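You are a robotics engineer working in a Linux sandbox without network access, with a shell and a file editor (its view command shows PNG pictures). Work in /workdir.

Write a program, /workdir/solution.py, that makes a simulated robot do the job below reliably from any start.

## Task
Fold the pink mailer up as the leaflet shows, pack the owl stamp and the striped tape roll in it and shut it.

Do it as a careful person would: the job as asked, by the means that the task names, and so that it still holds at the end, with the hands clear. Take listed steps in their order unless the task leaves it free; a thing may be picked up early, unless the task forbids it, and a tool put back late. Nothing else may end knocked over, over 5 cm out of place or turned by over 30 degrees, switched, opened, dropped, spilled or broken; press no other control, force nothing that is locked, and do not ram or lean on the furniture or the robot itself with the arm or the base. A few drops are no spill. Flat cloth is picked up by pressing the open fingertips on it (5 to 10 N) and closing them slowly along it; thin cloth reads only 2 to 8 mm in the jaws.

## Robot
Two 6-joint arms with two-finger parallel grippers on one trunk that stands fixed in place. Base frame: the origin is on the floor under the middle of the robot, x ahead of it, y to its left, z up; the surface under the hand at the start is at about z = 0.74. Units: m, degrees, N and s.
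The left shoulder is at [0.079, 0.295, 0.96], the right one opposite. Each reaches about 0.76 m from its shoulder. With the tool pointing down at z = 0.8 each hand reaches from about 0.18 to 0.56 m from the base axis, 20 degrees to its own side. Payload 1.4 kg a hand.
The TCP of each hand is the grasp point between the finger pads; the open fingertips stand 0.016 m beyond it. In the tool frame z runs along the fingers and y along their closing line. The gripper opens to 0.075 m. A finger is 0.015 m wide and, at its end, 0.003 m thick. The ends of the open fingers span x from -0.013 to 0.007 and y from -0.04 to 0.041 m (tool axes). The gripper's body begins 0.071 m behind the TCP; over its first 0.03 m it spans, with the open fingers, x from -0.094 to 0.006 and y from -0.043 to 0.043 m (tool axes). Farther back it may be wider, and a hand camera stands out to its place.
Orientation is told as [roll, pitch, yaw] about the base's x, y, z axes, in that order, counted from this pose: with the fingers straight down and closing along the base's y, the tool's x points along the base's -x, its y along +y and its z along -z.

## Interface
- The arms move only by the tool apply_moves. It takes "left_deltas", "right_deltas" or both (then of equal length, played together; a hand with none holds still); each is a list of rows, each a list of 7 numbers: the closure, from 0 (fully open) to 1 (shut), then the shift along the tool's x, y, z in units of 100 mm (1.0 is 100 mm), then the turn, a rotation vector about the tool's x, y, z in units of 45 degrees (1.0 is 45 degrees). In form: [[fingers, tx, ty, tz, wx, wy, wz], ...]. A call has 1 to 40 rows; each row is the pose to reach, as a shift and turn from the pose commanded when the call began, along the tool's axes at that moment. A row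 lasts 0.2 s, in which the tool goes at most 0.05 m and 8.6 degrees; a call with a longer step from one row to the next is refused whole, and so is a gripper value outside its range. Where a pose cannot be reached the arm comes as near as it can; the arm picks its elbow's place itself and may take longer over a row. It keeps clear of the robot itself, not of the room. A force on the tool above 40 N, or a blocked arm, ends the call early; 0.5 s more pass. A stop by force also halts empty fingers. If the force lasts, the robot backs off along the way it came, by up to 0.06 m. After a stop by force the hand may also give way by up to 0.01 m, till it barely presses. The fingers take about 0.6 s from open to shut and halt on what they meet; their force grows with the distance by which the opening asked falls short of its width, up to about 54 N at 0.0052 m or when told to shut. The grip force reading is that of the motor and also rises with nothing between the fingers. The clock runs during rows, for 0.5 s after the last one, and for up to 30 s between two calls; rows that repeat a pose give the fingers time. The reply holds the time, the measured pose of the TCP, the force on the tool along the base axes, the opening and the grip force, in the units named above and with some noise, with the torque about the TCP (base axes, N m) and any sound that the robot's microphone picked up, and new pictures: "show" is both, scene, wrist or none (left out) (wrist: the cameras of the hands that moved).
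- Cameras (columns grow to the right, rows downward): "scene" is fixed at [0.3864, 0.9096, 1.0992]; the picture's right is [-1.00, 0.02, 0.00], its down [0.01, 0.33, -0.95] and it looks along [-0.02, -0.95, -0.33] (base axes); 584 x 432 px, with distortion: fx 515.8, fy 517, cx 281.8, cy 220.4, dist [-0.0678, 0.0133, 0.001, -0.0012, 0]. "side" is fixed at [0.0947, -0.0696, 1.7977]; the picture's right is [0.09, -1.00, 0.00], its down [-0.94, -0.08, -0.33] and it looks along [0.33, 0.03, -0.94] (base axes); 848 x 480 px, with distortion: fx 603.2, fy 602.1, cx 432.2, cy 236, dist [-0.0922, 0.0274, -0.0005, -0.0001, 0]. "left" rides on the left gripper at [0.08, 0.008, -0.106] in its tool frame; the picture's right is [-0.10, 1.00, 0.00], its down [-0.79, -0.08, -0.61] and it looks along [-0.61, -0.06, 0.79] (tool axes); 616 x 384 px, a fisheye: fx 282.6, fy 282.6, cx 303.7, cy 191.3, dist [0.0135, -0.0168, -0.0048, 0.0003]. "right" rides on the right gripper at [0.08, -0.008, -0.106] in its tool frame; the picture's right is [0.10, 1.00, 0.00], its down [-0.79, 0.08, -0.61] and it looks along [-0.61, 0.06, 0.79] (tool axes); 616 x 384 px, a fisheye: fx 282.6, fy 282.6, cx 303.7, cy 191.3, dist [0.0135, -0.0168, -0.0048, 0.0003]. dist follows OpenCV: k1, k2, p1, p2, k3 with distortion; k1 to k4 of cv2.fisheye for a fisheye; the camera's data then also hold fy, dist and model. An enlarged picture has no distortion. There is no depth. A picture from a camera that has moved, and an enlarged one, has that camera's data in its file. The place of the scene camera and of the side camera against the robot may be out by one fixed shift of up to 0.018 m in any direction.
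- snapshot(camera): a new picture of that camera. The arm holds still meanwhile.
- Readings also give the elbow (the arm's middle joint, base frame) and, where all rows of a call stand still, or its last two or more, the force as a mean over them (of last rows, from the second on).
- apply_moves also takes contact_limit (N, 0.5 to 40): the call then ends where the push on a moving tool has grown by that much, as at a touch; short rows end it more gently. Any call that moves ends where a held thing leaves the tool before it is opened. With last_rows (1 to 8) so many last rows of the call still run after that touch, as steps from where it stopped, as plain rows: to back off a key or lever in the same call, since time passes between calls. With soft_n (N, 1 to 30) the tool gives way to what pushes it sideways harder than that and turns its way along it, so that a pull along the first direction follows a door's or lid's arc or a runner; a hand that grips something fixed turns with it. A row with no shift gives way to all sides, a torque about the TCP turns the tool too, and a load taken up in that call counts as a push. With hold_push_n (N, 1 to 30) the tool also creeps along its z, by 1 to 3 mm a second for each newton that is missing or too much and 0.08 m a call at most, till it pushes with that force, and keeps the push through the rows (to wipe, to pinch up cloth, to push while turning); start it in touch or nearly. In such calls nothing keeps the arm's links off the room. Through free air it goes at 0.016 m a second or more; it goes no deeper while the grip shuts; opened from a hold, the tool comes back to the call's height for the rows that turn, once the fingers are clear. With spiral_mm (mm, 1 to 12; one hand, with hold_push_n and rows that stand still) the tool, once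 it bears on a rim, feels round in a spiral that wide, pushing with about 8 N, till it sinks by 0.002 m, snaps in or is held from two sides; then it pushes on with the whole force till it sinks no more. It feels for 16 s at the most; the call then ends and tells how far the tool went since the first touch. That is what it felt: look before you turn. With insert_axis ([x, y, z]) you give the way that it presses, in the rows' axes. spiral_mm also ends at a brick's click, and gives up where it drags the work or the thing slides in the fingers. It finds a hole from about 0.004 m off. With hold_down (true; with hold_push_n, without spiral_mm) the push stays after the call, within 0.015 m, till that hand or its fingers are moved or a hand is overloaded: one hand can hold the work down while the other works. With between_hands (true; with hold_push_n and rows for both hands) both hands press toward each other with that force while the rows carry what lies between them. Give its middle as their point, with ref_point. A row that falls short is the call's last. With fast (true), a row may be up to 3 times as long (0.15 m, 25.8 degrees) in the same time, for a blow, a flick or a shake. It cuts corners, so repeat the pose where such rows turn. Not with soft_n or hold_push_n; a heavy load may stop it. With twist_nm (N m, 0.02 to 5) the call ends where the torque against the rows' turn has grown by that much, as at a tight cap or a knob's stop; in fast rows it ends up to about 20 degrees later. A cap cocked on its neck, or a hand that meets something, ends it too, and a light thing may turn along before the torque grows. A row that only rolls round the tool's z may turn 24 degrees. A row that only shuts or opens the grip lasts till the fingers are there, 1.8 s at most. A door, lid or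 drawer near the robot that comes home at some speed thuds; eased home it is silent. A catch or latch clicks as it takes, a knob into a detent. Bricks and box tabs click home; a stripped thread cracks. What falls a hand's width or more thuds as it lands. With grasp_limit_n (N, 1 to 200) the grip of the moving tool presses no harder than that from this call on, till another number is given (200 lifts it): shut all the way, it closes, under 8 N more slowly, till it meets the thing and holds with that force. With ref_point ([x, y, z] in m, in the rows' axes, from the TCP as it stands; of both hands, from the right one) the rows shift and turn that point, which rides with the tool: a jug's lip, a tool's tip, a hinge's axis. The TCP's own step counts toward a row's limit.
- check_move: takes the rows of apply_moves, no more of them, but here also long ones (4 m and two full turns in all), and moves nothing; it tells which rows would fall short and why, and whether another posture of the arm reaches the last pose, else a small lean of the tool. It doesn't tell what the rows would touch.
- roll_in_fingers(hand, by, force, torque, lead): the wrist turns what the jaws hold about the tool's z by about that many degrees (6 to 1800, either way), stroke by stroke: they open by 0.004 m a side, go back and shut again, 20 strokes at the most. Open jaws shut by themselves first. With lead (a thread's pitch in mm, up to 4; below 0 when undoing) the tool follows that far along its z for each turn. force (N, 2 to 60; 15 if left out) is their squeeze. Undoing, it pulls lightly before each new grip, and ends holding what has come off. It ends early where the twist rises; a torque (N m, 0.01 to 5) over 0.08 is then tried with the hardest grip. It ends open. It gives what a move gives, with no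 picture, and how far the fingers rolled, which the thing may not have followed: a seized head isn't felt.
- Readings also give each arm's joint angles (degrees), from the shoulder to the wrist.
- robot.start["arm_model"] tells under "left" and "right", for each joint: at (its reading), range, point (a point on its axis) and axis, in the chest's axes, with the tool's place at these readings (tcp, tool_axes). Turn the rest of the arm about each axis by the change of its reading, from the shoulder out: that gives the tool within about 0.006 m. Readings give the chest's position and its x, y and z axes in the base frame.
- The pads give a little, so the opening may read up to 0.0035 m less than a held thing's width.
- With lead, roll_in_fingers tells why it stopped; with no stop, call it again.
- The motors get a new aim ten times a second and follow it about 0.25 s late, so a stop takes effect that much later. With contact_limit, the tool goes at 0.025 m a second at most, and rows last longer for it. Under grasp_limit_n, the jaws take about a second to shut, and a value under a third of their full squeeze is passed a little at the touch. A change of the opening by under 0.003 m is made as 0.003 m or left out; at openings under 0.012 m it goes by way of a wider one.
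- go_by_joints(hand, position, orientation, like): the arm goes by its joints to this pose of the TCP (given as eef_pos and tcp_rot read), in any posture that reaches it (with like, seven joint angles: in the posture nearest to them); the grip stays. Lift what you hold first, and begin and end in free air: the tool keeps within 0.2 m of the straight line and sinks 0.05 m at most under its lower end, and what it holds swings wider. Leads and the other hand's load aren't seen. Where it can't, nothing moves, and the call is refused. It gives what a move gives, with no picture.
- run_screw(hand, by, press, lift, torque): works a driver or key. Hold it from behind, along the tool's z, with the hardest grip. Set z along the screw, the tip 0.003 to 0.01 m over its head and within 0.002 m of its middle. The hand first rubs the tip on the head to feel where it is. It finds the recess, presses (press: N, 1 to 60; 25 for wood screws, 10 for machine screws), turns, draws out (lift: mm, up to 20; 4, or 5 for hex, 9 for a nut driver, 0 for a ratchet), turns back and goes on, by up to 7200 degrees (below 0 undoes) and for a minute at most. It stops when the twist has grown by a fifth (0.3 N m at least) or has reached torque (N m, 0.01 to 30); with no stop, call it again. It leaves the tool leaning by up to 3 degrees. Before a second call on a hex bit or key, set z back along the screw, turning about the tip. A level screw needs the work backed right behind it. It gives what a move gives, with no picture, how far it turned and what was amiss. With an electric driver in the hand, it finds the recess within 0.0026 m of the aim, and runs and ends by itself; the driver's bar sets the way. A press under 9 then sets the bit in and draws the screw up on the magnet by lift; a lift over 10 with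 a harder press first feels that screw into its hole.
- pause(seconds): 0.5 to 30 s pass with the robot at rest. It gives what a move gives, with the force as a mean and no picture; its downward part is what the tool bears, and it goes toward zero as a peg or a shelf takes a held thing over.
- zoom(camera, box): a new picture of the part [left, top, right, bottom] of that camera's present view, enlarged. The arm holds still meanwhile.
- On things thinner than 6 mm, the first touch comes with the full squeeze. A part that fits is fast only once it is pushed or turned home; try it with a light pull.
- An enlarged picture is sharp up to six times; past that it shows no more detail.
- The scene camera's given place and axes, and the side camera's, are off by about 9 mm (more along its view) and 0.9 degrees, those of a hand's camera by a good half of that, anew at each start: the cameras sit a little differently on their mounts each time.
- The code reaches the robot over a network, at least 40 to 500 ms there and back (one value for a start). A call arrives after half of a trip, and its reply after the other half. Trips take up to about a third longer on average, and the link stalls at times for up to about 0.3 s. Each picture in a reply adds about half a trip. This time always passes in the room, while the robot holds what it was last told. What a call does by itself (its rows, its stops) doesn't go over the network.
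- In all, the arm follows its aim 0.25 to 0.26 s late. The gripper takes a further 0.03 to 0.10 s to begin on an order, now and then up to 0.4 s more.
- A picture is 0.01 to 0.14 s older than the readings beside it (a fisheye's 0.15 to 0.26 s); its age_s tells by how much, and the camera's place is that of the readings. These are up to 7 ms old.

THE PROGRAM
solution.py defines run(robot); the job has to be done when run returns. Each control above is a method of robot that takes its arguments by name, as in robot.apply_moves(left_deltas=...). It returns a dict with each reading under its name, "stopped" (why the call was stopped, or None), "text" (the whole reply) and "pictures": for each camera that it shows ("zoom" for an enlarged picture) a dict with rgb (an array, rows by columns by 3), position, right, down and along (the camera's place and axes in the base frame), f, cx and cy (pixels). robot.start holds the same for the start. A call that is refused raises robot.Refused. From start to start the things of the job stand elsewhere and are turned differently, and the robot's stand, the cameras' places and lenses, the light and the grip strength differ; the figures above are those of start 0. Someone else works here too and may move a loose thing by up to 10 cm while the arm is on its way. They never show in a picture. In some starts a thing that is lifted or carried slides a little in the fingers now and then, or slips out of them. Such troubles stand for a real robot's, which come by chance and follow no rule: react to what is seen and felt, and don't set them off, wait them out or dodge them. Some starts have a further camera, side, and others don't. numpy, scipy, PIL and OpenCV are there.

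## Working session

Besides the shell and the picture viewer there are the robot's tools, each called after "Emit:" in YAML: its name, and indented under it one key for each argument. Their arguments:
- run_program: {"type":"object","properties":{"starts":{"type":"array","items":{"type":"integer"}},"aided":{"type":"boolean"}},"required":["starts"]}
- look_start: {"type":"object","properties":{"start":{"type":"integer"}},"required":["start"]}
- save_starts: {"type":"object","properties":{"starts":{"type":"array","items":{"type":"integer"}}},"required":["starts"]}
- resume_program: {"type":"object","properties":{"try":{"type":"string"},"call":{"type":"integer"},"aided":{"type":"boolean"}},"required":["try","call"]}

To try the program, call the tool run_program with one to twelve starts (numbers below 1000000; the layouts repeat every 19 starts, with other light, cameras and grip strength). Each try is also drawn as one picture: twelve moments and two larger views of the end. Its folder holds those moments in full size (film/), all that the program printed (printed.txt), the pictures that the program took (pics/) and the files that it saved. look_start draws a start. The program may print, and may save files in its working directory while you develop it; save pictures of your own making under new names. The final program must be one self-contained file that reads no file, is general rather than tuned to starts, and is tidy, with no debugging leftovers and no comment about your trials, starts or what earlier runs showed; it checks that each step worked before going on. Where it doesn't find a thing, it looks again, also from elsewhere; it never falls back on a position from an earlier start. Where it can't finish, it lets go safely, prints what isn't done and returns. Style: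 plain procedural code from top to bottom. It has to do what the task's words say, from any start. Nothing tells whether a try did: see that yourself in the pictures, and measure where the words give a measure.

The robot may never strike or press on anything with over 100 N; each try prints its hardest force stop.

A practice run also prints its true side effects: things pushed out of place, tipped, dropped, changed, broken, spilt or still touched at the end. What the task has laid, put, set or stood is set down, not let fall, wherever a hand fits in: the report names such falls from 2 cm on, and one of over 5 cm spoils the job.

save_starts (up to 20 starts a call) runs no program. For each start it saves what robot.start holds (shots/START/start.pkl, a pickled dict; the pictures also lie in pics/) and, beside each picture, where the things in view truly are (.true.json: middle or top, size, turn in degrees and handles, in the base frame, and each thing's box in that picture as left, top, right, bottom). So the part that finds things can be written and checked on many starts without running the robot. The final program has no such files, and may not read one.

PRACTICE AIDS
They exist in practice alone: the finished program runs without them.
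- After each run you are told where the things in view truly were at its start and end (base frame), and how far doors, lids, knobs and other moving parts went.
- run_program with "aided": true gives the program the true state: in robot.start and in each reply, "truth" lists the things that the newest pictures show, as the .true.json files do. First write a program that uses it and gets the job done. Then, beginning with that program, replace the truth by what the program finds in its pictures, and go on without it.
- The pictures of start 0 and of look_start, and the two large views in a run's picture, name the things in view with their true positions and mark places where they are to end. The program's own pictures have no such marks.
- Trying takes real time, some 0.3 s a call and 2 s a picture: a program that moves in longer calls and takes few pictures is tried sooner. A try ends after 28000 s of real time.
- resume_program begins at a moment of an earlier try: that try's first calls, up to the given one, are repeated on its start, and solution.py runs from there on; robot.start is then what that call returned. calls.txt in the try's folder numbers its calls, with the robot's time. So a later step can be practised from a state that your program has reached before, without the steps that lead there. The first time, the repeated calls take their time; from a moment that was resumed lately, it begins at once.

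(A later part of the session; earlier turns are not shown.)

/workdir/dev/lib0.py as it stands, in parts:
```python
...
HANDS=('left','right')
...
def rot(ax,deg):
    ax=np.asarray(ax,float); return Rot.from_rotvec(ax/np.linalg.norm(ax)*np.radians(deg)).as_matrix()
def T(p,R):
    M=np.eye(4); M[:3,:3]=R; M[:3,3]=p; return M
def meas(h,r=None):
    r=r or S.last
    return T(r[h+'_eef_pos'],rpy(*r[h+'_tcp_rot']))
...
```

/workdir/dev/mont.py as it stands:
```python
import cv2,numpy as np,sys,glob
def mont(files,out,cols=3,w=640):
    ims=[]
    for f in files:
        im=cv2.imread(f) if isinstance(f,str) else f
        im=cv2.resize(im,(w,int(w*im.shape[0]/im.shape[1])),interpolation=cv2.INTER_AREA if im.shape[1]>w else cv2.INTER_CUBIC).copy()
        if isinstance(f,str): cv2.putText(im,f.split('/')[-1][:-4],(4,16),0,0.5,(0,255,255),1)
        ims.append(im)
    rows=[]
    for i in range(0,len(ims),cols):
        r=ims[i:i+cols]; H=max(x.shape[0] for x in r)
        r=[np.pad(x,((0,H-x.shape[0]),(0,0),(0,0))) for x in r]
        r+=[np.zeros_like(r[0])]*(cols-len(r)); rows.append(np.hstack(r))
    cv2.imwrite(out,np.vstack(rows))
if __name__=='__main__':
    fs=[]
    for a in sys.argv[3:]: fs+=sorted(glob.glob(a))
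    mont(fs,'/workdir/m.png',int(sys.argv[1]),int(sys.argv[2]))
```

```bash
cd /workdir/dev; cat > vis0.py <<'E'
TABLE=0.74
HALF=0.0015
def make_panels():
    P={}
    def add(name,parent,hinge,axis,outline):
        P[name]=dict(parent=parent,hinge=np.r_[np.array(hinge)/1000,HALF],axis=np.r_[axis,0.],outline=np.array(outline,float)/1000)
    def mirrored(half): return half+[(-u,v) for u,v in half[::-1]]
    add('base',None,(0,0),(0,0),mirrored([(88.3,-51.6),(88.3,51.6)]))
    add('front','base',(0,-51.6),(-1,0),mirrored([(4,-104.5),(8.5,-108),(10.5,-114.3),(85,-114.3),(85,-51.6)]))
    add('back','base',(0,51.6),(1,0),mirrored([(85,51.6),(85,114.5)]))
    add('lid','back',(0,114.5),(1,0),mirrored([(76.5,114.5),(76.5,213.5)]))
    add('tuck','lid',(0,213.5),(1,0),mirrored([(72.5,213.5),(72.5,249),(70.8,257),(66,264),(59,268.7),(51,270.3)]))
    for n,s in (('L',-1),('R',1)):
        def side(pts,f=1): return [(s*u,f*v) for u,v in pts]
        ear=[(85,54.7),(128,54.7),(131.7,58.5),(131.7,96.5),(107.5,110.5),(85,112)]
        add('fear'+n,'front',(s*85,0),(0,-s),side(ear,-1))
        add('bear'+n,'back',(s*85,0),(0,-s),side(ear))
        add('outer'+n,'base',(s*88.3,0),(0,-s),side([(88.3,-52.7),(151.3,-52.7),(151.3,52.7),(88.3,52.7)]))
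        add('top'+n,'outer'+n,(s*151.3,0),(0,-s),side([(151.3,-48.9),(158,-48.7),(158,48.7),(151.3,48.9)]))
        add('inner'+n,'top'+n,(s*158,0),(0,-s),side([(158,-48.7),(218.5,-45.7),(218.5,45.7),(158,48.7)]))
        add('wing'+n,'lid',(s*76.5,0),(0,-s),side([(76.5,117),(85,117.5),(95,121),(104,127),(112,135),(120,145),(130.5,159),(130.5,187.5),(76.5,206.5)]))
    for name,p in P.items():
        o=p['outline']
        if np.sum(o[:,0]*np.roll(o[:,1],-1)-o[:,1]*np.roll(o[:,0],-1))<0: o=p['outline']=o[::-1]
        p['chain']=[] if p['parent'] is None else P[p['parent']]['chain']+[name]
    return P
PANELS=make_panels()
NAMES=list(PANELS)
def make_samples():
    pts=[];tan=[];own=[];crease=[]
    for i,(name,p) in enumerate(PANELS.items()):
        o=p['outline']
        for a,b in zip(o,np.roll(o,-1,0)):
            n=max(1,int(np.linalg.norm(b-a)/0.004))
            for t in (np.arange(n)+0.5)/n:
                x=a+(b-a)*t; d=(b-a)/np.linalg.norm(b-a); c=-1
                if name.startswith('inner') and abs(x[0])>0.218 and abs(x[1])<0.012: continue
                for j,(m,q) in enumerate(PANELS.items()):
                    if q['parent'] and name in (m,q['parent']) and abs(d@q['axis'][:2])>0.99 and abs((x-q['hinge'][:2])@[d[1],-d[0]])<1e-4: c=j
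                pts.append([*x,HALF]); tan.append([*d,0]); own.append(i); crease.append(c)
    return np.array(pts),np.array(tan),np.array(own),np.array(crease)
EDGE_PTS,EDGE_TAN,EDGE_OWN,EDGE_CREASE=make_samples()
HULLS=[cv2.convexHull(p['outline'].astype(np.float32))[:,0].astype(float) for p in PANELS.values()]
def rotv(v): return cv2.Rodrigues(np.asarray(v,float))[0]
def logr(R): return Rot.from_matrix(R).as_rotvec()
def panel_frames(box,ang):
    F={}
    for name,p in PANELS.items():
        if p['parent'] is None: F[name]=box; continue
        R=rotv(p['axis']*np.radians(ang.get(name,0.)))
        F[name]=F[p['parent']]@T(p['hinge']-R@p['hinge'],R)
    return F
def cam_pose(c): return T(c['position'],Rot.from_matrix(np.c_[c['right'],c['down'],c['along']]).as_matrix())
def pixels(c,X):
    if c.get('model')=='fisheye':
        r=np.hypot(X[:,0],X[:,1]); th=np.arctan2(r,X[:,2]); k=c['dist']; t2=th*th
        s=th*(1+t2*(k[0]+t2*(k[1]+t2*(k[2]+t2*k[3]))))/np.maximum(r,1e-9); x,y=X[:,0]*s,X[:,1]*s
    else:
        z=np.maximum(X[:,2],1e-3); x,y=np.clip(X[:,0]/z,-1.5,1.5) if 'dist' in c else X[:,0]/z,np.clip(X[:,1]/z,-1.5,1.5) if 'dist' in c else X[:,1]/z
        if 'dist' in c:
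            k1,k2,p1,p2,k3=c['dist']; r2=x*x+y*y; s=1+r2*(k1+r2*(k2+r2*k3))
            x,y=x*s+2*p1*x*y+p2*(r2+2*x*x),y*s+p1*(r2+2*y*y)+2*p2*x*y
    return np.c_[c['cx']+c['f']*x,c['cy']+c.get('fy',c['f'])*y]
def to_image(c,C,P): return pixels(c,(np.atleast_2d(P)-C[:3,3])@C[:3,:3])
def pixel_slopes(c,C,P):
    q=to_image(c,C,P)
    return q,np.stack([(to_image(c,C,P+1e-5*e)-q)/1e-5 for e in np.eye(3)],2)
def covered(F,eye,P,own,reach=0.995,grow=0.0):
    hit=np.zeros(len(P),bool)
    for i,name in enumerate(NAMES):
        M=F[name]; e=(eye-M[:3,3])@M[:3,:3]; X=(P-M[:3,3])@M[:3,:3]
        d=X[:,2]-e[2]; t=(HALF-e[2])/np.where(np.abs(d)<1e-9,1e-9,d)
        Q=e[:2]+t[:,None]*(X[:,:2]-e[:2]); h=HULLS[i]; E=np.roll(h,-1,0)-h
        N=np.c_[E[:,1],-E[:,0]]/np.linalg.norm(E,axis=1)[:,None]
        inside=((Q@N.T-np.sum(h*N,1)).max(1)<grow)
        hit|=inside&(t>0)&(t<reach)&(own!=i)
    return hit
def visible_edges(c,C,box,ang):
    F=panel_frames(box,ang); Ms=np.array([F[n] for n in NAMES])[EDGE_OWN]; eye=C[:3,3]
    P=np.einsum('nij,nj->ni',Ms[:,:3,:3],EDGE_PTS)+Ms[:,:3,3]; D=np.einsum('nij,nj->ni',Ms[:,:3,:3],EDGE_TAN)
    N=Ms[:,:3,2]; out=np.cross(D,N); view=eye-P; view/=np.linalg.norm(view,axis=1)[:,None]
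    face=np.sum(view*N,1); P=P+N*np.sign(face)[:,None]*HALF
    fold=np.array([ang.get(n,0.) for n in NAMES]+[0.])[EDGE_CREASE]
    keep=(np.abs(face)>0.12)&((EDGE_CREASE<0)|((fold>50)&(face<0)))
    q=to_image(c,C,P); H,W=c['rgb'].shape[:2]
    keep&=(q[:,0]>3)&(q[:,0]<W-4)&(q[:,1]>3)&(q[:,1]<H-4)&(-view@C[:3,2]>0.3)
    i=np.flatnonzero(keep); i=i[~covered(F,eye,P[i],EDGE_OWN[i],grow=0.002)]
    P,D,out=P[i],D[i],out[i]; q,G=pixel_slopes(c,C,P)
    t=np.einsum('nij,nj->ni',G,D); n=np.c_[t[:,1],-t[:,0]]/(np.linalg.norm(t,axis=1)[:,None]+1e-9)
    n*=np.sign(np.sum(n*np.einsum('nij,nj->ni',G,out),1))[:,None]
    free=~covered(F,eye,P+out*0.006,EDGE_OWN[i],reach=10,grow=0.001)
    return dict(P=P,q=q,n=n,G=G,own=EDGE_OWN[i],free=free,crease=EDGE_CREASE[i]>=0,F=F)
def features(c):
    if 'feat' not in c:
        im=cv2.GaussianBlur(c['rgb'].astype(np.float32),(0,0),0.7 if 'dist' in c else 1.2); L=np.log(im+6)
        rg,bg=L[...,0]-L[...,1],L[...,2]-L[...,1]
        pink=np.clip((bg+0.2)/0.12,0,1)*np.clip((rg-0.10)/0.06,0,1)*np.clip((0.85-rg)/0.15,0,1)*np.clip((im[...,0]-60)/25,0,1)
        robot=((im[...,0]<110)&(rg<0.24)&(bg>-0.17)).astype(np.uint8)
        k=5 if 'dist' in c else 9
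        robot=cv2.dilate(cv2.morphologyEx(robot,cv2.MORPH_OPEN,np.ones((k,k),np.uint8)),np.ones((7,7),np.uint8))
        c['feat']=np.dstack([L.mean(2),bg,pink,robot]).astype(np.float32)
    return c['feat']
def match_edges(c,e,reach,outline_only):
    """Offset along each edge normal to the likeliest border of a pink face, and its weight."""
    s=np.arange(-reach-4,reach+4.01,0.5); t=np.c_[-e['n'][:,1],e['n'][:,0]]; V=0
    for k in (-1.2,0,1.2):
        xy=(e['q'][:,None]+k*t[:,None]+s[None,:,None]*e['n'][:,None]).astype(np.float32)
        V=V+cv2.remap(features(c),xy[...,0],xy[...,1],cv2.INTER_LINEAR,borderMode=cv2.BORDER_REPLICATE)/3
    def at(k): return V[:,8+k:V.shape[1]-8+k]
    d=at(2)-at(-2); s=s[8:-8]
    inside=np.minimum(at(-4)[...,2],at(-7)[...,2]); outside=np.maximum(at(5)[...,2],at(8)[...,2])
    g=np.hypot(d[...,0],1.5*d[...,1])
    peak=np.zeros_like(g,bool); peak[:,1:-1]=(g[:,1:-1]>=g[:,:-2])&(g[:,1:-1]>g[:,2:])
    score=peak*np.clip((g-0.04)/0.12,0,1)*inside*(np.maximum(at(0)[...,3],at(4)[...,3])<0.3)
    score*=np.where(e['free'][:,None],1-0.8*outside,0. if outline_only else 1.)
    score*=np.exp(-0.5*(s/(0.7*reach))**2)
    k=np.clip(score.argmax(1),1,len(s)-2); r=np.arange(len(k))
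    a,b,cc=g[r,k-1],g[r,k],g[r,k+1]
    off=s[k]+0.5*np.clip(0.5*(a-cc)/np.minimum(a-2*b+cc,-1e-6),-1,1)
    return off,score[r,k]*(score[r,k]>0.12)
def fit(views,box,ang,ang_sigma={},box_sigma=None,reaches=(24,16,10,6,4,3)):
    """views: dicts with pic, C (camera pose), pivot, sigma (6). Returns box, ang, info; updates the views' C."""
    ang=dict(ang); names=list(ang_sigma); nv=len(views); n=6+6*nv+len(names)
    sig=np.r_[box_sigma if box_sigma is not None else [1e-6]*6,*[v['sigma'] for v in views],np.radians([ang_sigma[k] for k in names])]
    x=np.zeros(n); chain=np.array([[k in PANELS[m]['chain'] for k in names] for m in NAMES]).reshape(len(NAMES),-1)
    for reach in reaches:
        rows=[]
        for j,v in enumerate(views):
            c=v['pic']; e=visible_edges(c,v['C'],box,ang); v['e']=e
            if len(e['P'])==0: e['w']=e['off']=np.zeros(0); continue
            scale=v.get('scale',1.)
            off,w=match_edges(c,e,max(3,int(reach*scale)),reach>8); e['w']=w; e['off']=off
            g=np.einsum('ni,nij->nj',e['n'],e['G']); J=np.zeros((len(g),n))
            J[:,:3]=g; J[:,3:6]=np.cross(e['P']-box[:3,3],g)
            J[:,6+6*j:9+6*j]=-g; J[:,9+6*j:12+6*j]=-np.cross(e['P']-v['pivot'],g)
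            for k,name in enumerate(names):
                M=e['F'][name]; p=PANELS[name]
                J[:,6+6*nv+k]=chain[e['own'],k]*(np.cross(e['P']-M[:3,:3]@p['hinge']-M[:3,3],g)@(M[:3,:3]@p['axis']))
            noise=np.hypot(0.6,np.linalg.norm(g,axis=1)*np.where(e['crease'],0.0012,0.0005))
            rows.append((J,off,w,noise,np.maximum(noise*1.5,reach*scale/5)))
        if not rows: return box,ang,dict(n=0,share=0.,cov=np.diag(sig**2))
        J,off,w,noise,tol=[np.concatenate(a) for a in zip(*rows)]; dx=np.zeros(n)
        for it in range(6):
            r=off-J@dx; W=w/(1+(r/(tol*max(1,3-it)))**2)**2/noise**2/6
            A=J.T@(J*W[:,None])+np.diag(sig**-2.); dx=np.linalg.solve(A,J.T@(W*off)-x/sig**2)
        x+=dx; box=T(box[:3,3]+dx[:3],rotv(dx[3:6])@box[:3,:3])
        for j,v in enumerate(views):
            d=dx[6+6*j:12+6*j]; R=rotv(d[3:]); v['C']=T(v['pivot']+d[:3]+R@(v['C'][:3,3]-v['pivot']),R@v['C'][:3,:3]); v['pivot']=v['pivot']+d[:3]
        for k,name in enumerate(names): ang[name]=ang.get(name,0.)+np.degrees(dx[6+6*nv+k])
    good=(w>0)&(np.abs(off-J@dx)<2*noise); cov=np.linalg.inv(A)
    return box,ang,dict(n=int(good.sum()),share=good.mean(),cov=cov,rms=float(np.sqrt(np.mean((off-J@dx)[good]**2))) if good.any() else 9.,
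        sd={k:np.degrees(np.sqrt(cov[6+6*nv+i,6+6*nv+i])) for i,k in enumerate(names)})
def draw(v,box,ang,k=2):
    c=v['pic']; im=cv2.resize(c['rgb'][:,:,::-1],None,fx=k,fy=k,interpolation=cv2.INTER_CUBIC); e=visible_edges(c,v['C'],box,ang)
    if len(e['q']):
        off,w=match_edges(c,e,3,False)
        for q,o,ww in zip(e['q'],off,w):
            cv2.circle(im,tuple(((q+0.5)*k-0.5).round().astype(int)),1,(0,255,0) if ww>0 and abs(o)<1.5 else (255,0,0),-1)
    return im
E
cat > t5.py <<'E'
exec(open('lib0.py').read()+open('kin0.py').read()+open('vis0.py').read())
import json,glob,mont
ims=[]
for s in range(19):
    d=pickle.load(open(f'../shots/{s}/start.pkl','rb'))
    t=[t for f in glob.glob(f'../shots/{s}/pics/*.true.json') for t in json.load(open(f))['things'] if t['name']=='pink mailer'][0]
    B=T([*t['centre'][:2],0.74],rot([0,0,1],t['yaw'])); o=[]
    for cam in ('left','scene'):
        c=d['pictures'][cam]; C=cam_pose(c); piv=meas('left',d)[:3,3] if cam=='left' else C[:3,3]
        v=dict(pic=c,C=C,pivot=piv,sigma=[0.012]*3+[0.07 if cam=='left' else 0.02]*3)
        t0=time.time(); _,_,info=fit([v],B,{},reaches=(30,24,16,10,6,4,3))
        o.append('%s n%3d %.2f %.2f d%s r%s %.2fs'%(cam,info['n'],info['share'],info['rms'],np.round((v['pivot']-piv)*1000,1),np.round(np.degrees(logr(v['C'][:3,:3]@C[:3,:3].T)),1),time.time()-t0))
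        if cam=='left' and s in (0,3,8,9): ims.append(draw(v,B,{}))
    print(s,*o)
mont.mont(ims,'../m.png',2,900)
E
python3 t5.py
```

```text
0 left n345 0.89 0.38 d[ 6.1 -0.8 -1. ] r[ 1.5 -1.4  2.9] 0.07s scene n448 0.99 0.34 d[-9.2 10.1  7. ] r[-0.1  0.7 -0.2] 0.07s
1 left n365 0.91 0.39 d[  6.8  14.5 -12.4] r[ 2.4  2.8 -0.5] 0.05s scene n445 0.99 0.36 d[-24.5  22.6   6.6] r[-0.2 -0.6  0. ] 0.06s
2 left n316 0.93 0.33 d[ 6.7  4.5 -4.3] r[ 0.  -0.5 -0. ] 0.05s scene n447 0.99 0.37 d[ -4.7   8.7 -14.5] r[ 0.7 -1.2 -0.4] 0.06s
3 left n322 0.93 0.31 d[5.1 0.3 1.3] r[0.1 0.8 2.7] 0.05s scene n450 1.00 0.30 d[-2.  -3.6 -6.9] r[ 0.7 -0.2  0.5] 0.05s
4 left n313 0.95 0.32 d[-2.4 -8.3  4.2] r[-1.6 -2.9 -2.9] 0.04s scene n439 0.97 0.37 d[ 20.3 -25.6  -2.4] r[ 0.1 -0.8 -0.7] 0.06s
5 left n308 0.95 0.39 d[ 2.3 -3.6 -2.8] r[ 0.1 -2.8  1. ] 0.05s scene n410 0.91 0.46 d[  8.3 -10.3   1.6] r[-0.2 -0.2 -1. ] 0.06s
6 left n401 0.89 0.41 d[-8.2 -6.7 -5.7] r[-1.4 -3.2 -1.1] 0.06s scene n449 1.00 0.35 d[ 11.9 -19.6  -8.8] r[ 0.5  0.6 -0.2] 0.06s
7 left n339 0.90 0.40 d[-2.9  3.1  4.7] r[-0.2  0.9 -2. ] 0.05s scene n412 0.91 0.35 d[-7.3 10.2  3.8] r[ 0.6 -0.2  0.3] 0.06s
8 left n393 0.87 0.43 d[-1.7  2.1 -5.7] r[ 1.4 -0.6  0.6] 0.05s scene n448 0.99 0.36 d[-12.2 -21.3   2.2] r[0.8 0.5 0.4] 0.06s
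9 left n150 0.38 0.46 d[ 5.5  3.7 -0.6] r[ 1.5  1.2 -4.4] 0.05s scene n326 0.72 0.37 d[11.7 -1.9  7.6] r[ 0.5 -0.2 -0. ] 0.06s
10 left n336 0.87 0.39 d[ 5.7  8.  -3.3] r[4.9 1.6 2. ] 0.05s scene n424 0.94 0.39 d[-0.6  8.6  6.1] r[ 0.8  0.2 -0.1] 0.06s
11 left n362 0.93 0.28 d[  3.1  -3.3 -12.3] r[ 0.5 -1.3 -0.7] 0.05s scene n437 0.97 0.35 d[-14.4 -12.3   6.6] r[-0.   0.2  1.2] 0.05s
12 left n371 0.93 0.36 d[ 6.5 -9.  -6.8] r[0.9 0.7 1.7] 0.05s scene n425 0.94 0.33 d[11.1 -6.3  3.6] r[-0.2  0.2 -0.5] 0.05s
13 left n287 1.00 0.33 d[ 3.7 -0.9 -7.8] r[-2.5  3.7  2.1] 0.05s scene n236 0.52 0.30 d[8.3 2.  2.6] r[ 0.5  0.1 -0.2] 0.06s
14 left n330 0.73 0.40 d[-0.6  5.2  2.5] r[-1.8  0.5 -2.4] 0.06s scene n441 0.98 0.36 d[-2.1 15.7  7.3] r[ 0.3 -0.9 -0.4] 0.06s
15 left n337 0.75 0.34 d[-0.2  5.1  0.5] r[ 1.8  2.5 -5.2] 0.06s scene n424 0.94 0.39 d[27.3  1.2 -6.5] r[ 0.2 -0.1 -0.4] 0.05s
16 left n329 0.95 0.40 d[-1.9  0.5 -0. ] r[ 1.3  1.5 -2.1] 0.05s scene n442 0.98 0.30 d[-4.2 -2.9  6.4] r[-0.7 -1.   0.1] 0.05s
17 left n326 0.96 0.34 d[  5.    0.6 -10.6] r[-0.  -1.4  0.5] 0.05s scene n436 0.97 0.38 d[ 2.2  6.  -0.5] r[ 0.3  0.4 -0.7] 0.06s
18 left n341 0.76 0.39 d[ 1.1 -5.   8.2] r[-0.8 -0.3 -6.7] 0.06s scene n446 0.99 0.31 d[14.7 -5.   2.5] r[ 0.  -0.  -0.1] 0.06s
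```

View /workdir/m.png

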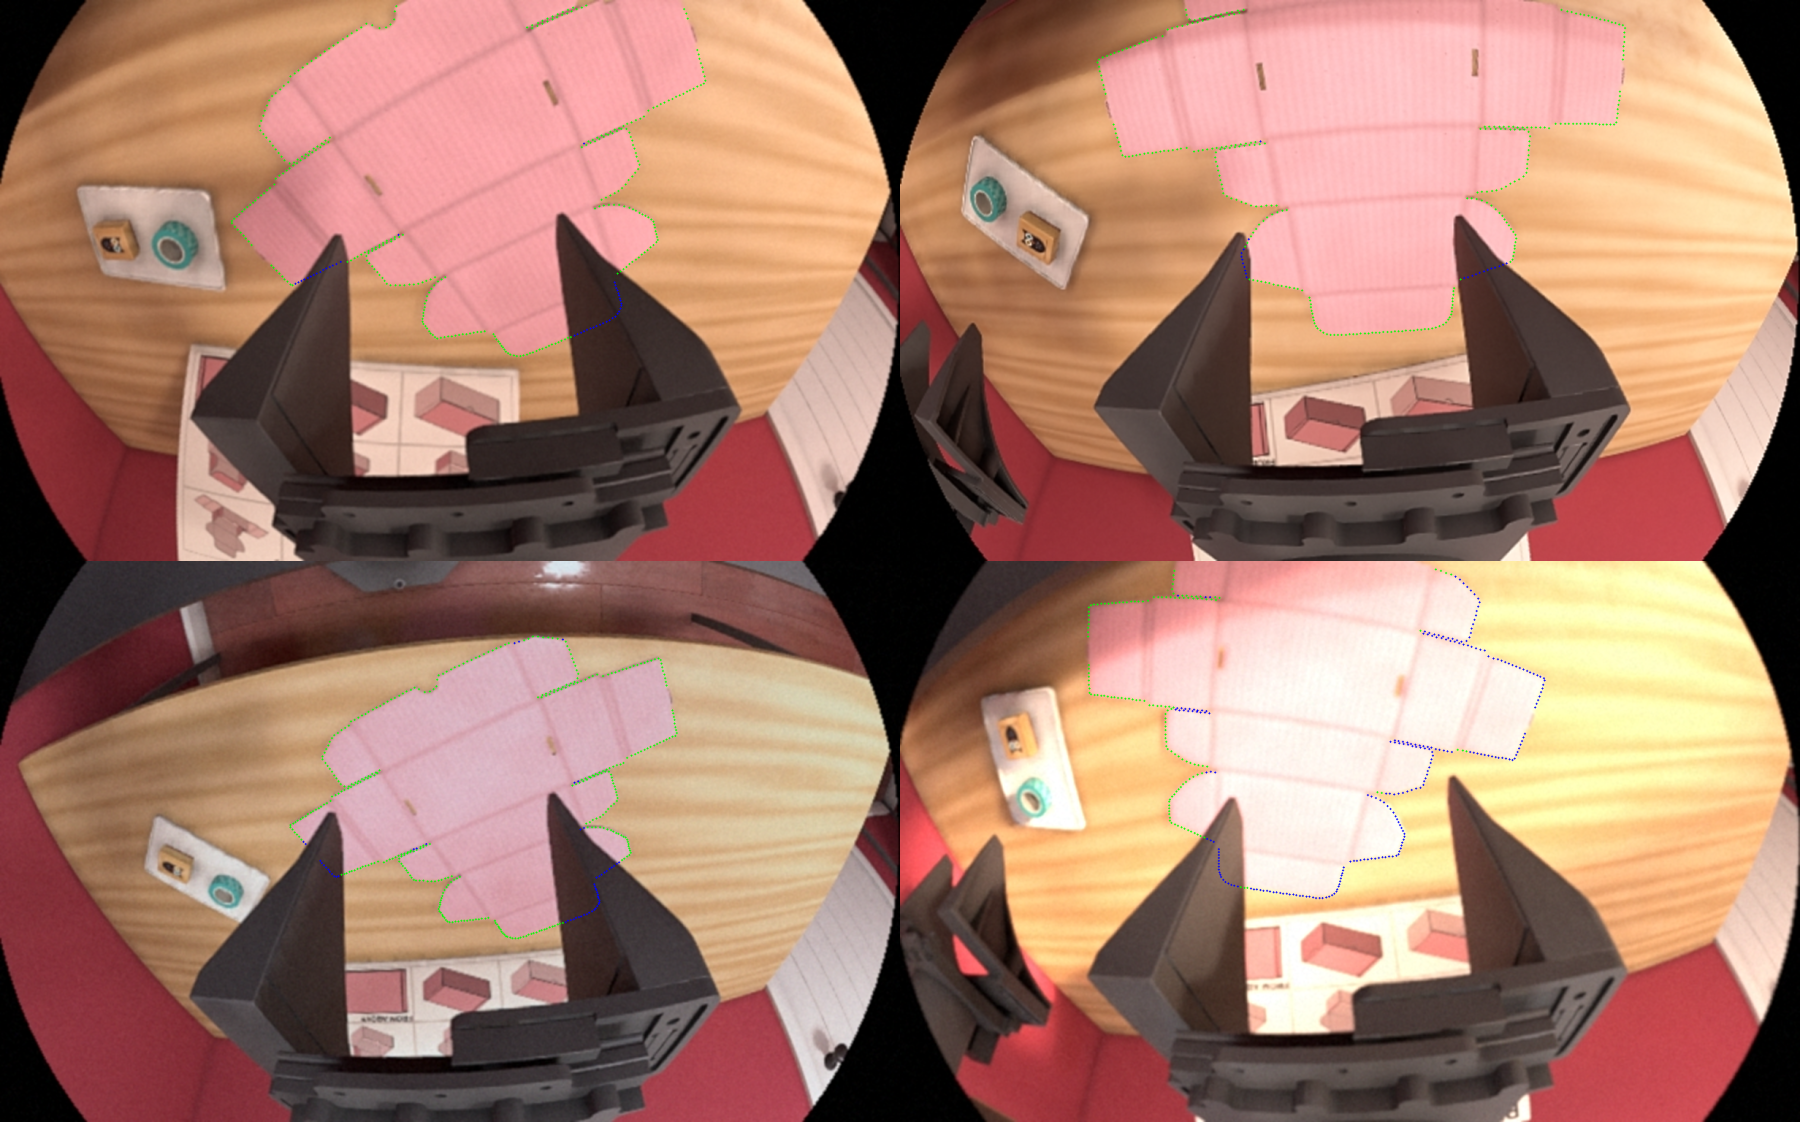

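```bash
cd /workdir/dev; cat > t6.py <<'E'
exec(open('lib0.py').read()+open('kin0.py').read()+open('vis0.py').read())
import mont
ims=[]
for s in range(19):
    d=pickle.load(open(f'../shots/{s}/start.pkl','rb'))
    o=[]
    for h in HANDS:
        c=d['pictures'][h]; M=np.linalg.inv(meas(h,d))@cam_pose(c)
        if s<5: print(s,h,np.round(M[:3,3]*1000,1),np.round(M[:3,2],3),np.round(M[:3,0],3),c['f'],c['cx'],c['cy'],c['dist'],c['rgb'].shape)
        if s in (0,1,2):
            k=5; im=cv2.resize(c['rgb'][130:310,110:510,::-1],None,fx=k,fy=k,interpolation=cv2.INTER_CUBIC)
            for sg in (-1,1):
                g=0.0375
                for pl in ([(0.0065,g,0.016),(0.0065,g+.002,.016),(0.0065,g+.006,-.002),(0.0065,g+.019,-.045),(0.0065,g+.022,-.055)],[(0.0065,g,0.016),(-.006,g,.016),(-.05,g,-.025),(-.094,g,-.045)]):
                    q=to_image(c,M,np.array(pl)*[1,sg,1]); q=((q-[110,130]+.5)*k-.5).round().astype(np.int32)
                    cv2.polylines(im,[q],False,(0,255,0),2)
            ims.append(im)
mont.mont(ims,'../m.png',2,900)
E
python3 t6.py
```

```text
0 left [  80.1    6.1 -106.4] [-0.609 -0.057  0.791] [-0.096  0.995 -0.002] 282.6 303.7 191.3 [ 0.0135 -0.0168 -0.0048  0.0003] (384, 616, 3)
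0 right [  79.5   -6.9 -106.9] [-0.609  0.063  0.79 ] [ 0.099  0.995 -0.002] 282.6 303.7 191.3 [ 0.0135 -0.0168 -0.0048  0.0003] (384, 616, 3)
1 left [  80.5    6.3 -106.3] [-0.61  -0.061  0.79 ] [-0.097  0.995  0.002] 282.6 303.7 191.3 [ 0.0135 -0.0168 -0.0048  0.0003] (384, 616, 3)
1 right [  79.2   -6.5 -107. ] [-0.61   0.058  0.79 ] [0.097 0.995 0.002] 282.6 303.7 191.3 [ 0.0135 -0.0168 -0.0048  0.0003] (384, 616, 3)
2 left [  81.1    6.3 -106.3] [-0.609 -0.058  0.791] [-0.096  0.995 -0.001] 282.6 303.7 191.3 [ 0.0135 -0.0168 -0.0048  0.0003] (384, 616, 3)
2 right [  78.7   -6.7 -107.1] [-0.608  0.061  0.791] [ 0.099  0.995 -0.001] 282.6 303.7 191.3 [ 0.0135 -0.0168 -0.0048  0.0003] (384, 616, 3)
3 left [  81.5    8.1 -106.6] [-0.608 -0.06   0.792] [-0.097  0.995  0.001] 282.6 303.7 191.3 [ 0.0135 -0.0168 -0.0048  0.0003] (384, 616, 3)
3 right [  78.4   -7.5 -107.3] [-0.608  0.059  0.792] [0.097 0.995 0.001] 282.6 303.7 191.3 [ 0.0135 -0.0168 -0.0048  0.0003] (384, 616, 3)
4 left [  79.8   10.1 -106.5] [-0.609 -0.06   0.791] [-0.099  0.995 -0.001] 282.6 303.7 191.3 [ 0.0135 -0.0168 -0.0048  0.0003] (384, 616, 3)
4 right [  78.6   -9.  -107.1] [-0.608  0.059  0.791] [ 0.096  0.995 -0.001] 282.6 303.7 191.3 [ 0.0135 -0.0168 -0.0048  0.0003] (384, 616, 3)
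```

View /workdir/m.png

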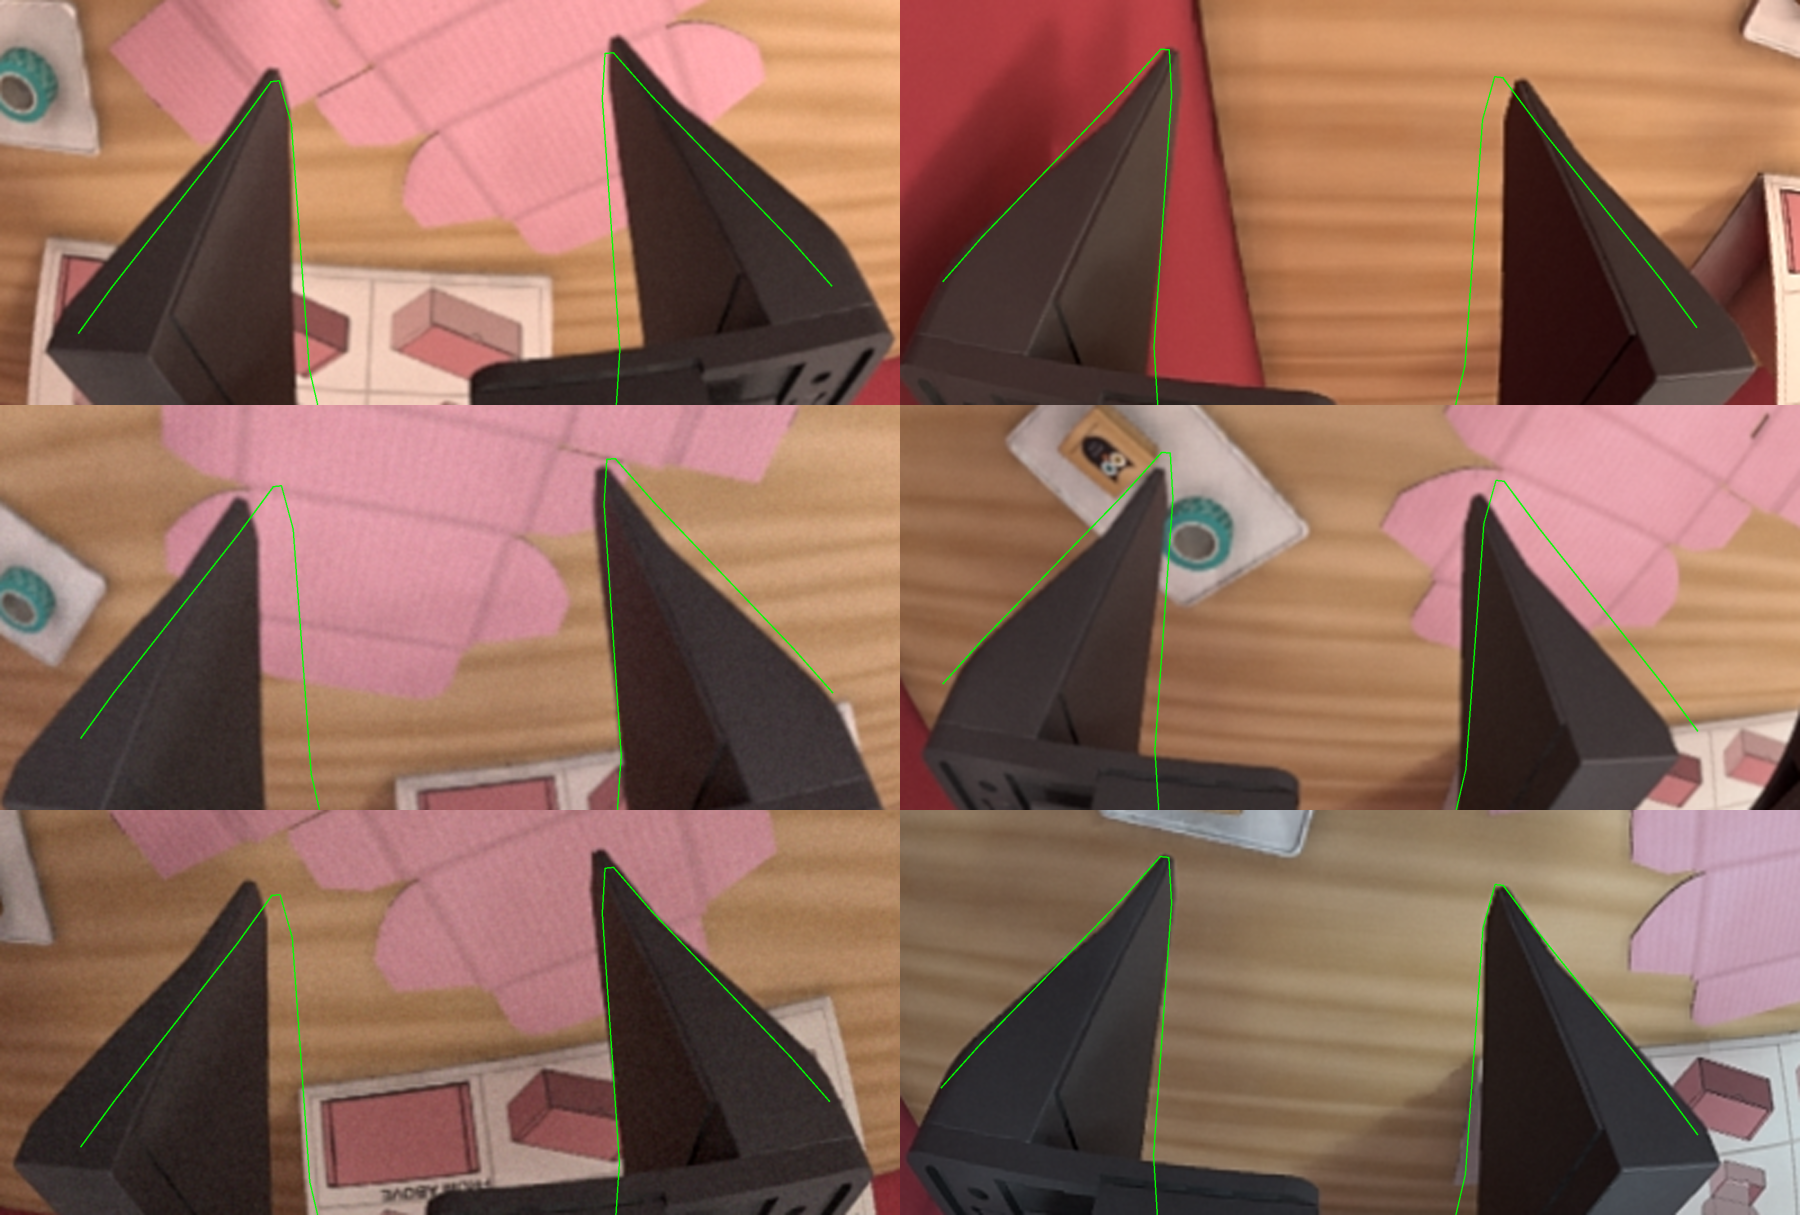

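```bash
cd /workdir/dev; cat > t7.py <<'E'
exec(open('lib0.py').read()+open('kin0.py').read()+open('vis0.py').read())
import mont
from scipy.optimize import least_squares
D=[]
for s in range(19):
    d=pickle.load(open(f'../shots/{s}/start.pkl','rb'))
    for h in HANDS:
        c=d['pictures'][h]; M=np.linalg.inv(meas(h,d))@cam_pose(c)
        D.append(dict(c=c,M0=M,x=np.zeros(6),h=h,L=cv2.GaussianBlur(c['rgb'][...,0].astype(np.float32),(0,0),0.7)))
zo=np.array([16,14,8,0,-5,-12,-25,-40.]); zi=np.array([16,8,0,-10,-20.])
sh=np.r_[[1.8,2.4,3.6,5.4,6.6,9,13.5,18.5],[-6,-15,-24,-34,-45],16.0,0.5]
def lines(sh):
    o=np.c_[np.full(8,6.5),sh[:8],zo]; o[0,2]=sh[13]; i=np.c_[sh[8:13],np.zeros(5),zi]; i[0,2]=sh[13]
    return np.vstack([o[::-1],[[6.5,0,sh[13]]],i])/1000
NS=[5,5,4,3,4,4,1,2,3,3,3,3,3]
def samples(sh,g=0.0375):
    pl=lines(sh); P=[];Tn=[];sg=[]
    for s in (-1,1):
        Q=(pl+[0,g+sh[14]*0,0])*[1,s,1]
        for a,b,n in zip(Q,Q[1:],NS):
            for t in (np.arange(n)+.5)/n: P.append(a+(b-a)*t); Tn.append((b-a)/np.linalg.norm(b-a)); sg.append(s)
    return np.array(P),np.array(Tn),np.array(sg)
def mount(d,x): return T(d['M0'][:3,3]+x[:3],rotv(x[3:])@d['M0'][:3,:3])
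SIG=np.r_[[0.003]*3,[0.006]*3]
for it,reach in enumerate((14,10,6,4,3,3,3)):
    P,Tn,sg=samples(sh)
    for d in D:
        q,G=pixel_slopes(d['c'],mount(d,d['x']),P); t=np.einsum('nij,nj->ni',G,Tn); n=np.c_[t[:,1],-t[:,0]]/np.linalg.norm(t,axis=1)[:,None]*-sg[:,None]
        s=np.arange(-reach-1,reach+1.01,.25); xy=(q[:,None]+s[None,:,None]*n[:,None]).astype(np.float32)
        V=cv2.remap(d['L'],xy[...,0],xy[...,1],cv2.INTER_CUBIC); g=(V[:,8:]-V[:,:-8])*(V[:,:-8]<140); k=g.argmax(1); d['w']=g.max(1)>25
        d['tq']=q+s[4:-4][k][:,None]*n; d['n']=n
    def res(d,x,P): return np.sum((to_image(d['c'],mount(d,x),P)-d['tq'])*d['n'],1)*d['w']/0.5/2
    for rep in range(6 if it>1 else 1):
        P=samples(sh)[0]
        for d in D: d['x']=least_squares(lambda x:np.r_[res(d,x,P),x/SIG],d['x'],loss='soft_l1',x_scale=SIG).x
        if it>1: sh=least_squares(lambda s_:np.r_[np.concatenate([res(d,d['x'],samples(s_)[0]) for d in D]),(s_[13]-16)*100,s_[14]],sh,loss='soft_l1').x
    print(it,np.round(sh,2),np.median([np.abs(res(d,d['x'],samples(sh)[0])[d['w']]).mean() for d in D]))
X=np.array([d['x'] for d in D])*[1000,1000,1000,57,57,57]
for h in HANDS:
    m=np.array([d['h']==h for d in D]); print(h,X[m].mean(0),X[m].std(0))
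ims=[]
for d in D[2:6]:
    c=d['c'];k=5; im=cv2.resize(c['rgb'][130:310,110:510,::-1],None,fx=k,fy=k,interpolation=cv2.INTER_CUBIC)
    for q in to_image(c,mount(d,d['x']),samples(sh)[0]): cv2.circle(im,tuple(((q-[110,130]+.5)*k-.5).round().astype(int)),3,(0,255,0),-1)
    ims.append(im)
mont.mont(ims,'../m.png',2,900)
E
python3 t7.py
```

```text
0 [  1.8   2.4   3.6   5.4   6.6   9.   13.5  18.5  -6.  -15.  -24.  -34.  -45.   16.    0.5] 1.0080132429950157
1 [  1.8   2.4   3.6   5.4   6.6   9.   13.5  18.5  -6.  -15.  -24.  -34.  -45.   16.    0.5] 1.0754482336624167
2 [  2.26   2.81   3.81   5.29   5.84   7.84  13.38  19.59  -6.13 -13.18 -18.54 -24.18 -29.16  16.17   0.  ] 0.23766898335823858
3 [  2.41   2.96   3.97   5.47   6.24   7.76  13.27  19.52  -4.83 -12.23 -18.63 -25.1  -31.42  16.     0.  ] 0.1719196830646159
4 [  2.47   2.99   4.02   5.48   6.3    7.79  13.28  19.52  -4.63 -11.96 -18.49 -24.92 -31.45  16.     0.  ] 0.1636394683229015
5 [  2.47   3.01   4.05   5.52   6.32   7.81  13.31  19.53  -4.59 -11.87 -18.39 -24.9  -31.35  16.     0.  ] 0.1673555195743115
6 [  2.55   3.01   4.06   5.53   6.34   7.83  13.33  19.57  -4.56 -11.84 -18.36 -24.85 -31.31  16.     0.  ] 0.160811605657026
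left [-0.847  -0.5688  1.4872  0.0697  0.0928  0.0318] [3.9775 3.3159 5.4714 0.2695 0.1751 0.2635]
right [ 1.0072  0.1156  0.2371 -0.0801  0.0316 -0.0543] [3.8007 1.5222 4.6735 0.3008 0.1556 0.1924]
```

View /workdir/m.png

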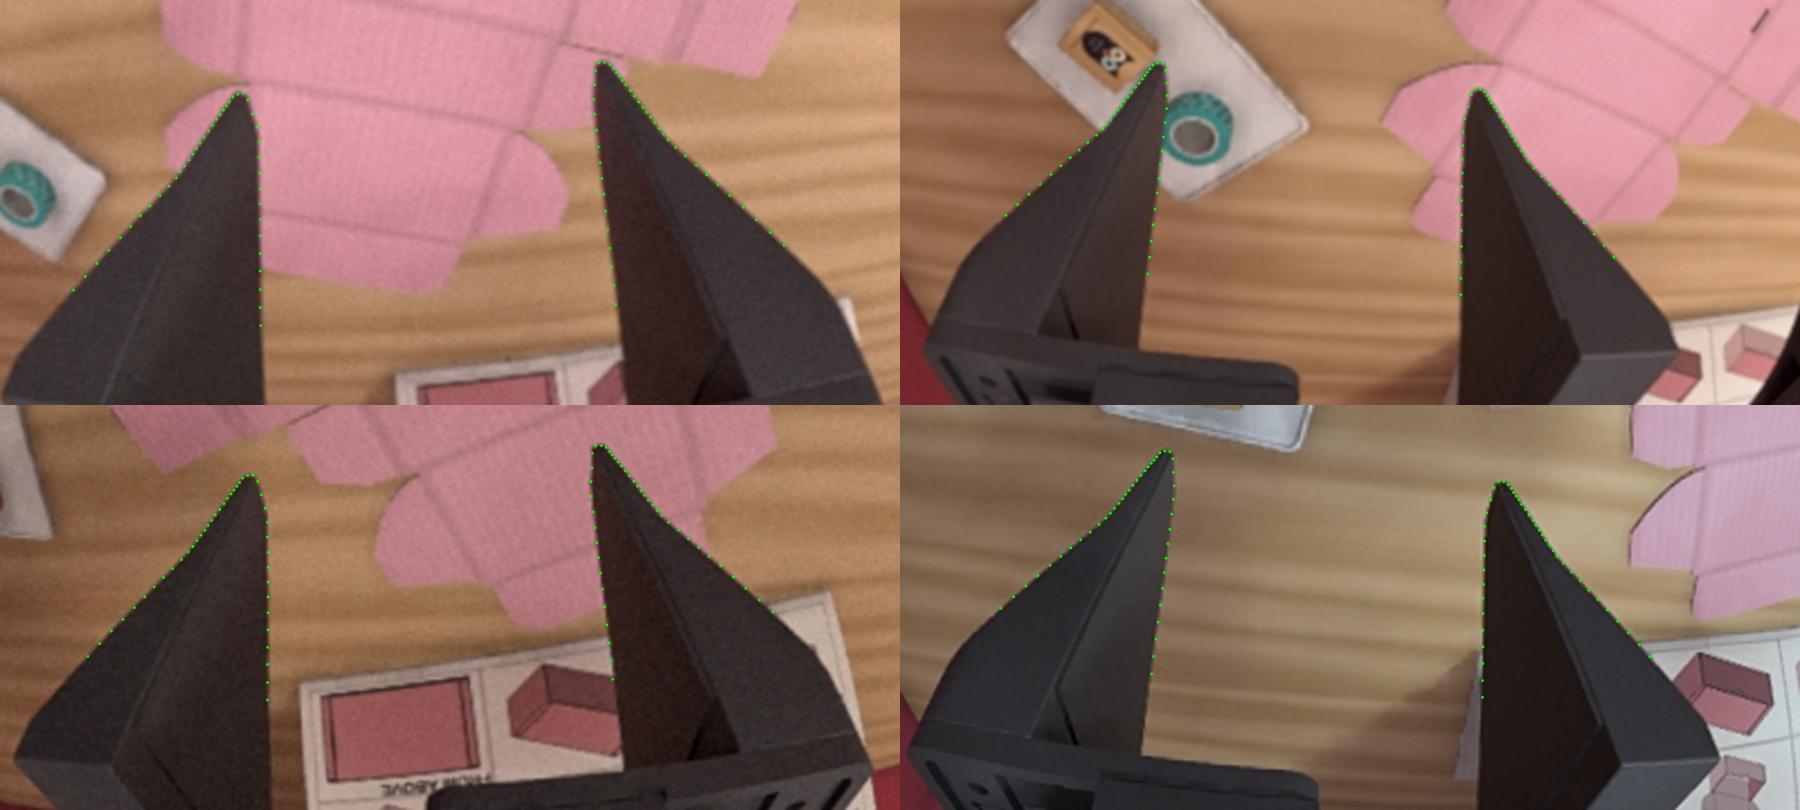

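```bash
cd /workdir/dev; cat > cal0.py <<'E'
FINGER_OUTLINE=np.array([(6.5,19.57,-40),(6.5,13.33,-25),(6.5,7.83,-12),(6.5,6.34,-5),(6.5,5.53,0),(6.5,4.06,8),(6.5,3.01,14),(6.5,2.55,16),(6.5,0,16),(-4.56,0,16),(-11.84,0,8),(-18.36,0,0),(-24.85,0,-10),(-31.31,0,-20)])/1000
FINGER_COUNTS=[5,5,4,3,4,4,1,2,3,3,3,3,3]
def find_mount(h,r):
    c=r['pictures'][h]; M0=np.linalg.inv(meas(h,r))@cam_pose(c); P=[];D=[];side=[]
    for s in (-1,1):
        Q=(FINGER_OUTLINE+[0,0.0375,0])*[1,s,1]
        for a,b,n in zip(Q,Q[1:],FINGER_COUNTS):
            for t in (np.arange(n)+.5)/n: P.append(a+(b-a)*t); D.append(b-a); side.append(s)
    P,D,side=map(np.array,(P,D,side)); red=cv2.GaussianBlur(c['rgb'][...,0].astype(np.float32),(0,0),0.7)
    sig=np.r_[[0.004]*3,[0.006]*3]; x=np.zeros(6); M=M0
    for reach in (20,14,10,6,4,3,3):
        q,G=pixel_slopes(c,M,P); t=np.einsum('nij,nj->ni',G,D); n=np.c_[t[:,1],-t[:,0]]/np.linalg.norm(t,axis=1)[:,None]*-side[:,None]
        s=np.arange(-reach-1,reach+1.01,.25); xy=(q[:,None]+s[None,:,None]*n[:,None]).astype(np.float32)
        V=cv2.remap(red,xy[...,0],xy[...,1],cv2.INTER_CUBIC); step=(V[:,8:]-V[:,:-8])*(V[:,:-8]<140)
        off=s[4:-4][step.argmax(1)]; w=step.max(1)>25
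        g=np.einsum('ni,nij->nj',n,G); J=np.c_[-g,-np.cross(P-M[:3,3],g)]; dx=np.zeros(6)
        for it in range(6):
            W=w/(1+((off-J@dx)/max(0.6,reach/4*(3-it)))**2)
            dx=np.linalg.solve(J.T@(J*W[:,None])+np.diag(sig**-2.),J.T@(W*off)-x/sig**2)
        x+=dx; M=T(M0[:3,3]+x[:3],rotv(x[3:])@M0[:3,:3])
    return M,float(np.mean(w&(np.abs(off-J@dx)<0.7)))
E
cat > t8.py <<'E'
exec(open('lib0.py').read()+open('kin0.py').read()+open('vis0.py').read()+open('cal0.py').read())
L=pickle.load(open('../runs/006_start6/log.pkl','rb'))
MT={h:find_mount(h,L[0]['r']) for h in HANDS}; print([(m[0][:3,3],m[1]) for m in MT.values()])
for i,l in enumerate(L):
    r=l['r']
    for t in r.get('truth') or []:
        if t['name']=='pink mailer': B=T([*t['centre'][:2],0.74],rot([0,0,1],t['yaw']))
    for h in HANDS:
        if h in r['pictures']:
            M=meas(h,r); v=dict(pic=r['pictures'][h],C=M@MT[h][0],pivot=M[:3,3],sigma=[0.012]*3+[0.07]*3)
            _,_,info=fit([v],B,{},reaches=(30,24,16,10,6,4,3)); X=v['C']@np.linalg.inv(MT[h][0])
            tp=np.linalg.inv(B)@X@[0,0,0.016,1]
            print(i,h,info['n'],round(info['share'],2),'d',np.round((X[:3,3]-M[:3,3])*1000,1),'r',np.round(np.degrees(logr(X[:3,:3]@M[:3,:3].T)),1),'tip',np.round(tp[:3]*1000,1),'sd',np.round(np.sqrt(np.diag(info['cov']))[6:9]*1000,1))
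E
python3 t8.py
```

```text
[(array([ 0.0852,  0.0095, -0.1027]), 0.9883720930232558), (array([ 0.0794, -0.0074, -0.1076]), 0.9883720930232558)]
0 left 402 0.89 d [-0.7 -7.8 -1.2] r [-1.7 -3.4 -0.9] tip [   5.6 -125.7  264.6] sd [0.9 1.9 1. ]
0 right 367 0.81 d [ 0.2  3.5 -0.5] r [ 0.9 -1.3 -5.9] tip [316.6   6.6 196. ] sd [0.9 0.7 1.5]
2 left 294 0.79 d [ -2.5 -10.4   7.1] r [-1.9 -2.9 -1.3] tip [ -39.9 -133.6   29.9] sd [0.5 1.1 0.9]
2 right 295 0.77 d [ 2.9 -2.1  2.2] r [ 0.8  0.6 -5.5] tip [70.5 15.6 25. ] sd [0.2 0.4 0.3]
3 right 292 0.76 d [ 2.8 -1.9  2.3] r [ 0.8  0.7 -5.5] tip [70.9 15.2 15.6] sd [0.2 0.4 0.3]
4 right 287 0.75 d [ 3.1 -2.   2.3] r [ 0.9  0.7 -5.5] tip [71.1 15.  10.9] sd [0.2 0.4 0.3]
5 right 283 0.74 d [ 3.  -2.4  2. ] r [ 0.8  0.7 -5.5] tip [70.7 15.4  6.3] sd [0.2 0.4 0.3]
6 right 281 0.73 d [ 2.8 -2.3  2.2] r [ 0.8  0.6 -5.5] tip [70.9 15.2  4. ] sd [0.2 0.4 0.3]
7 right 281 0.73 d [ 3.  -2.4  2.5] r [ 0.8  0.7 -5.5] tip [70.9 15.2  3.9] sd [0.2 0.4 0.3]
8 right 278 0.73 d [ 2.7 -3.1  2.7] r [ 0.9  0.7 -5.6] tip [70.8 15.2  3.9] sd [0.2 0.4 0.3]
9 left 294 0.79 d [-2.8 -9.7  6.6] r [-1.9 -2.9 -1.3] tip [ -39.1 -133.2   18.8] sd [0.5 1.  0.8]
10 left 306 0.81 d [-2.5 -9.9  6.7] r [-1.9 -2.9 -1.3] tip [ -39.1 -133.5   13.6] sd [0.5 1.  0.8]
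11 left 306 0.81 d [-2.4 -9.8  6.8] r [-1.9 -2.9 -1.3] tip [ -38.8 -133.1    8.9] sd [0.5 1.  0.7]
12 left 311 0.82 d [-2.2 -9.8  6.5] r [-1.9 -2.9 -1.2] tip [ -38.8 -133.     2.9] sd [0.6 0.9 0.7]
14 left 259 0.68 d [-1.8 -9.3  7.1] r [-1.8 -3.  -1.2] tip [ -38.6 -114.2    3.7] sd [0.7 1.1 0.9]
16 left 243 0.66 d [-2.5 -9.6  6.9] r [-1.7 -2.9 -1.2] tip [ -37.  -106.1   19.4] sd [0.6 1.3 0.9]
18 left 246 0.67 d [-2.7 -9.4  7.3] r [-1.7 -3.1 -1.2] tip [-37.2 -93.9  38.5] sd [0.4 1.  0.8]
```

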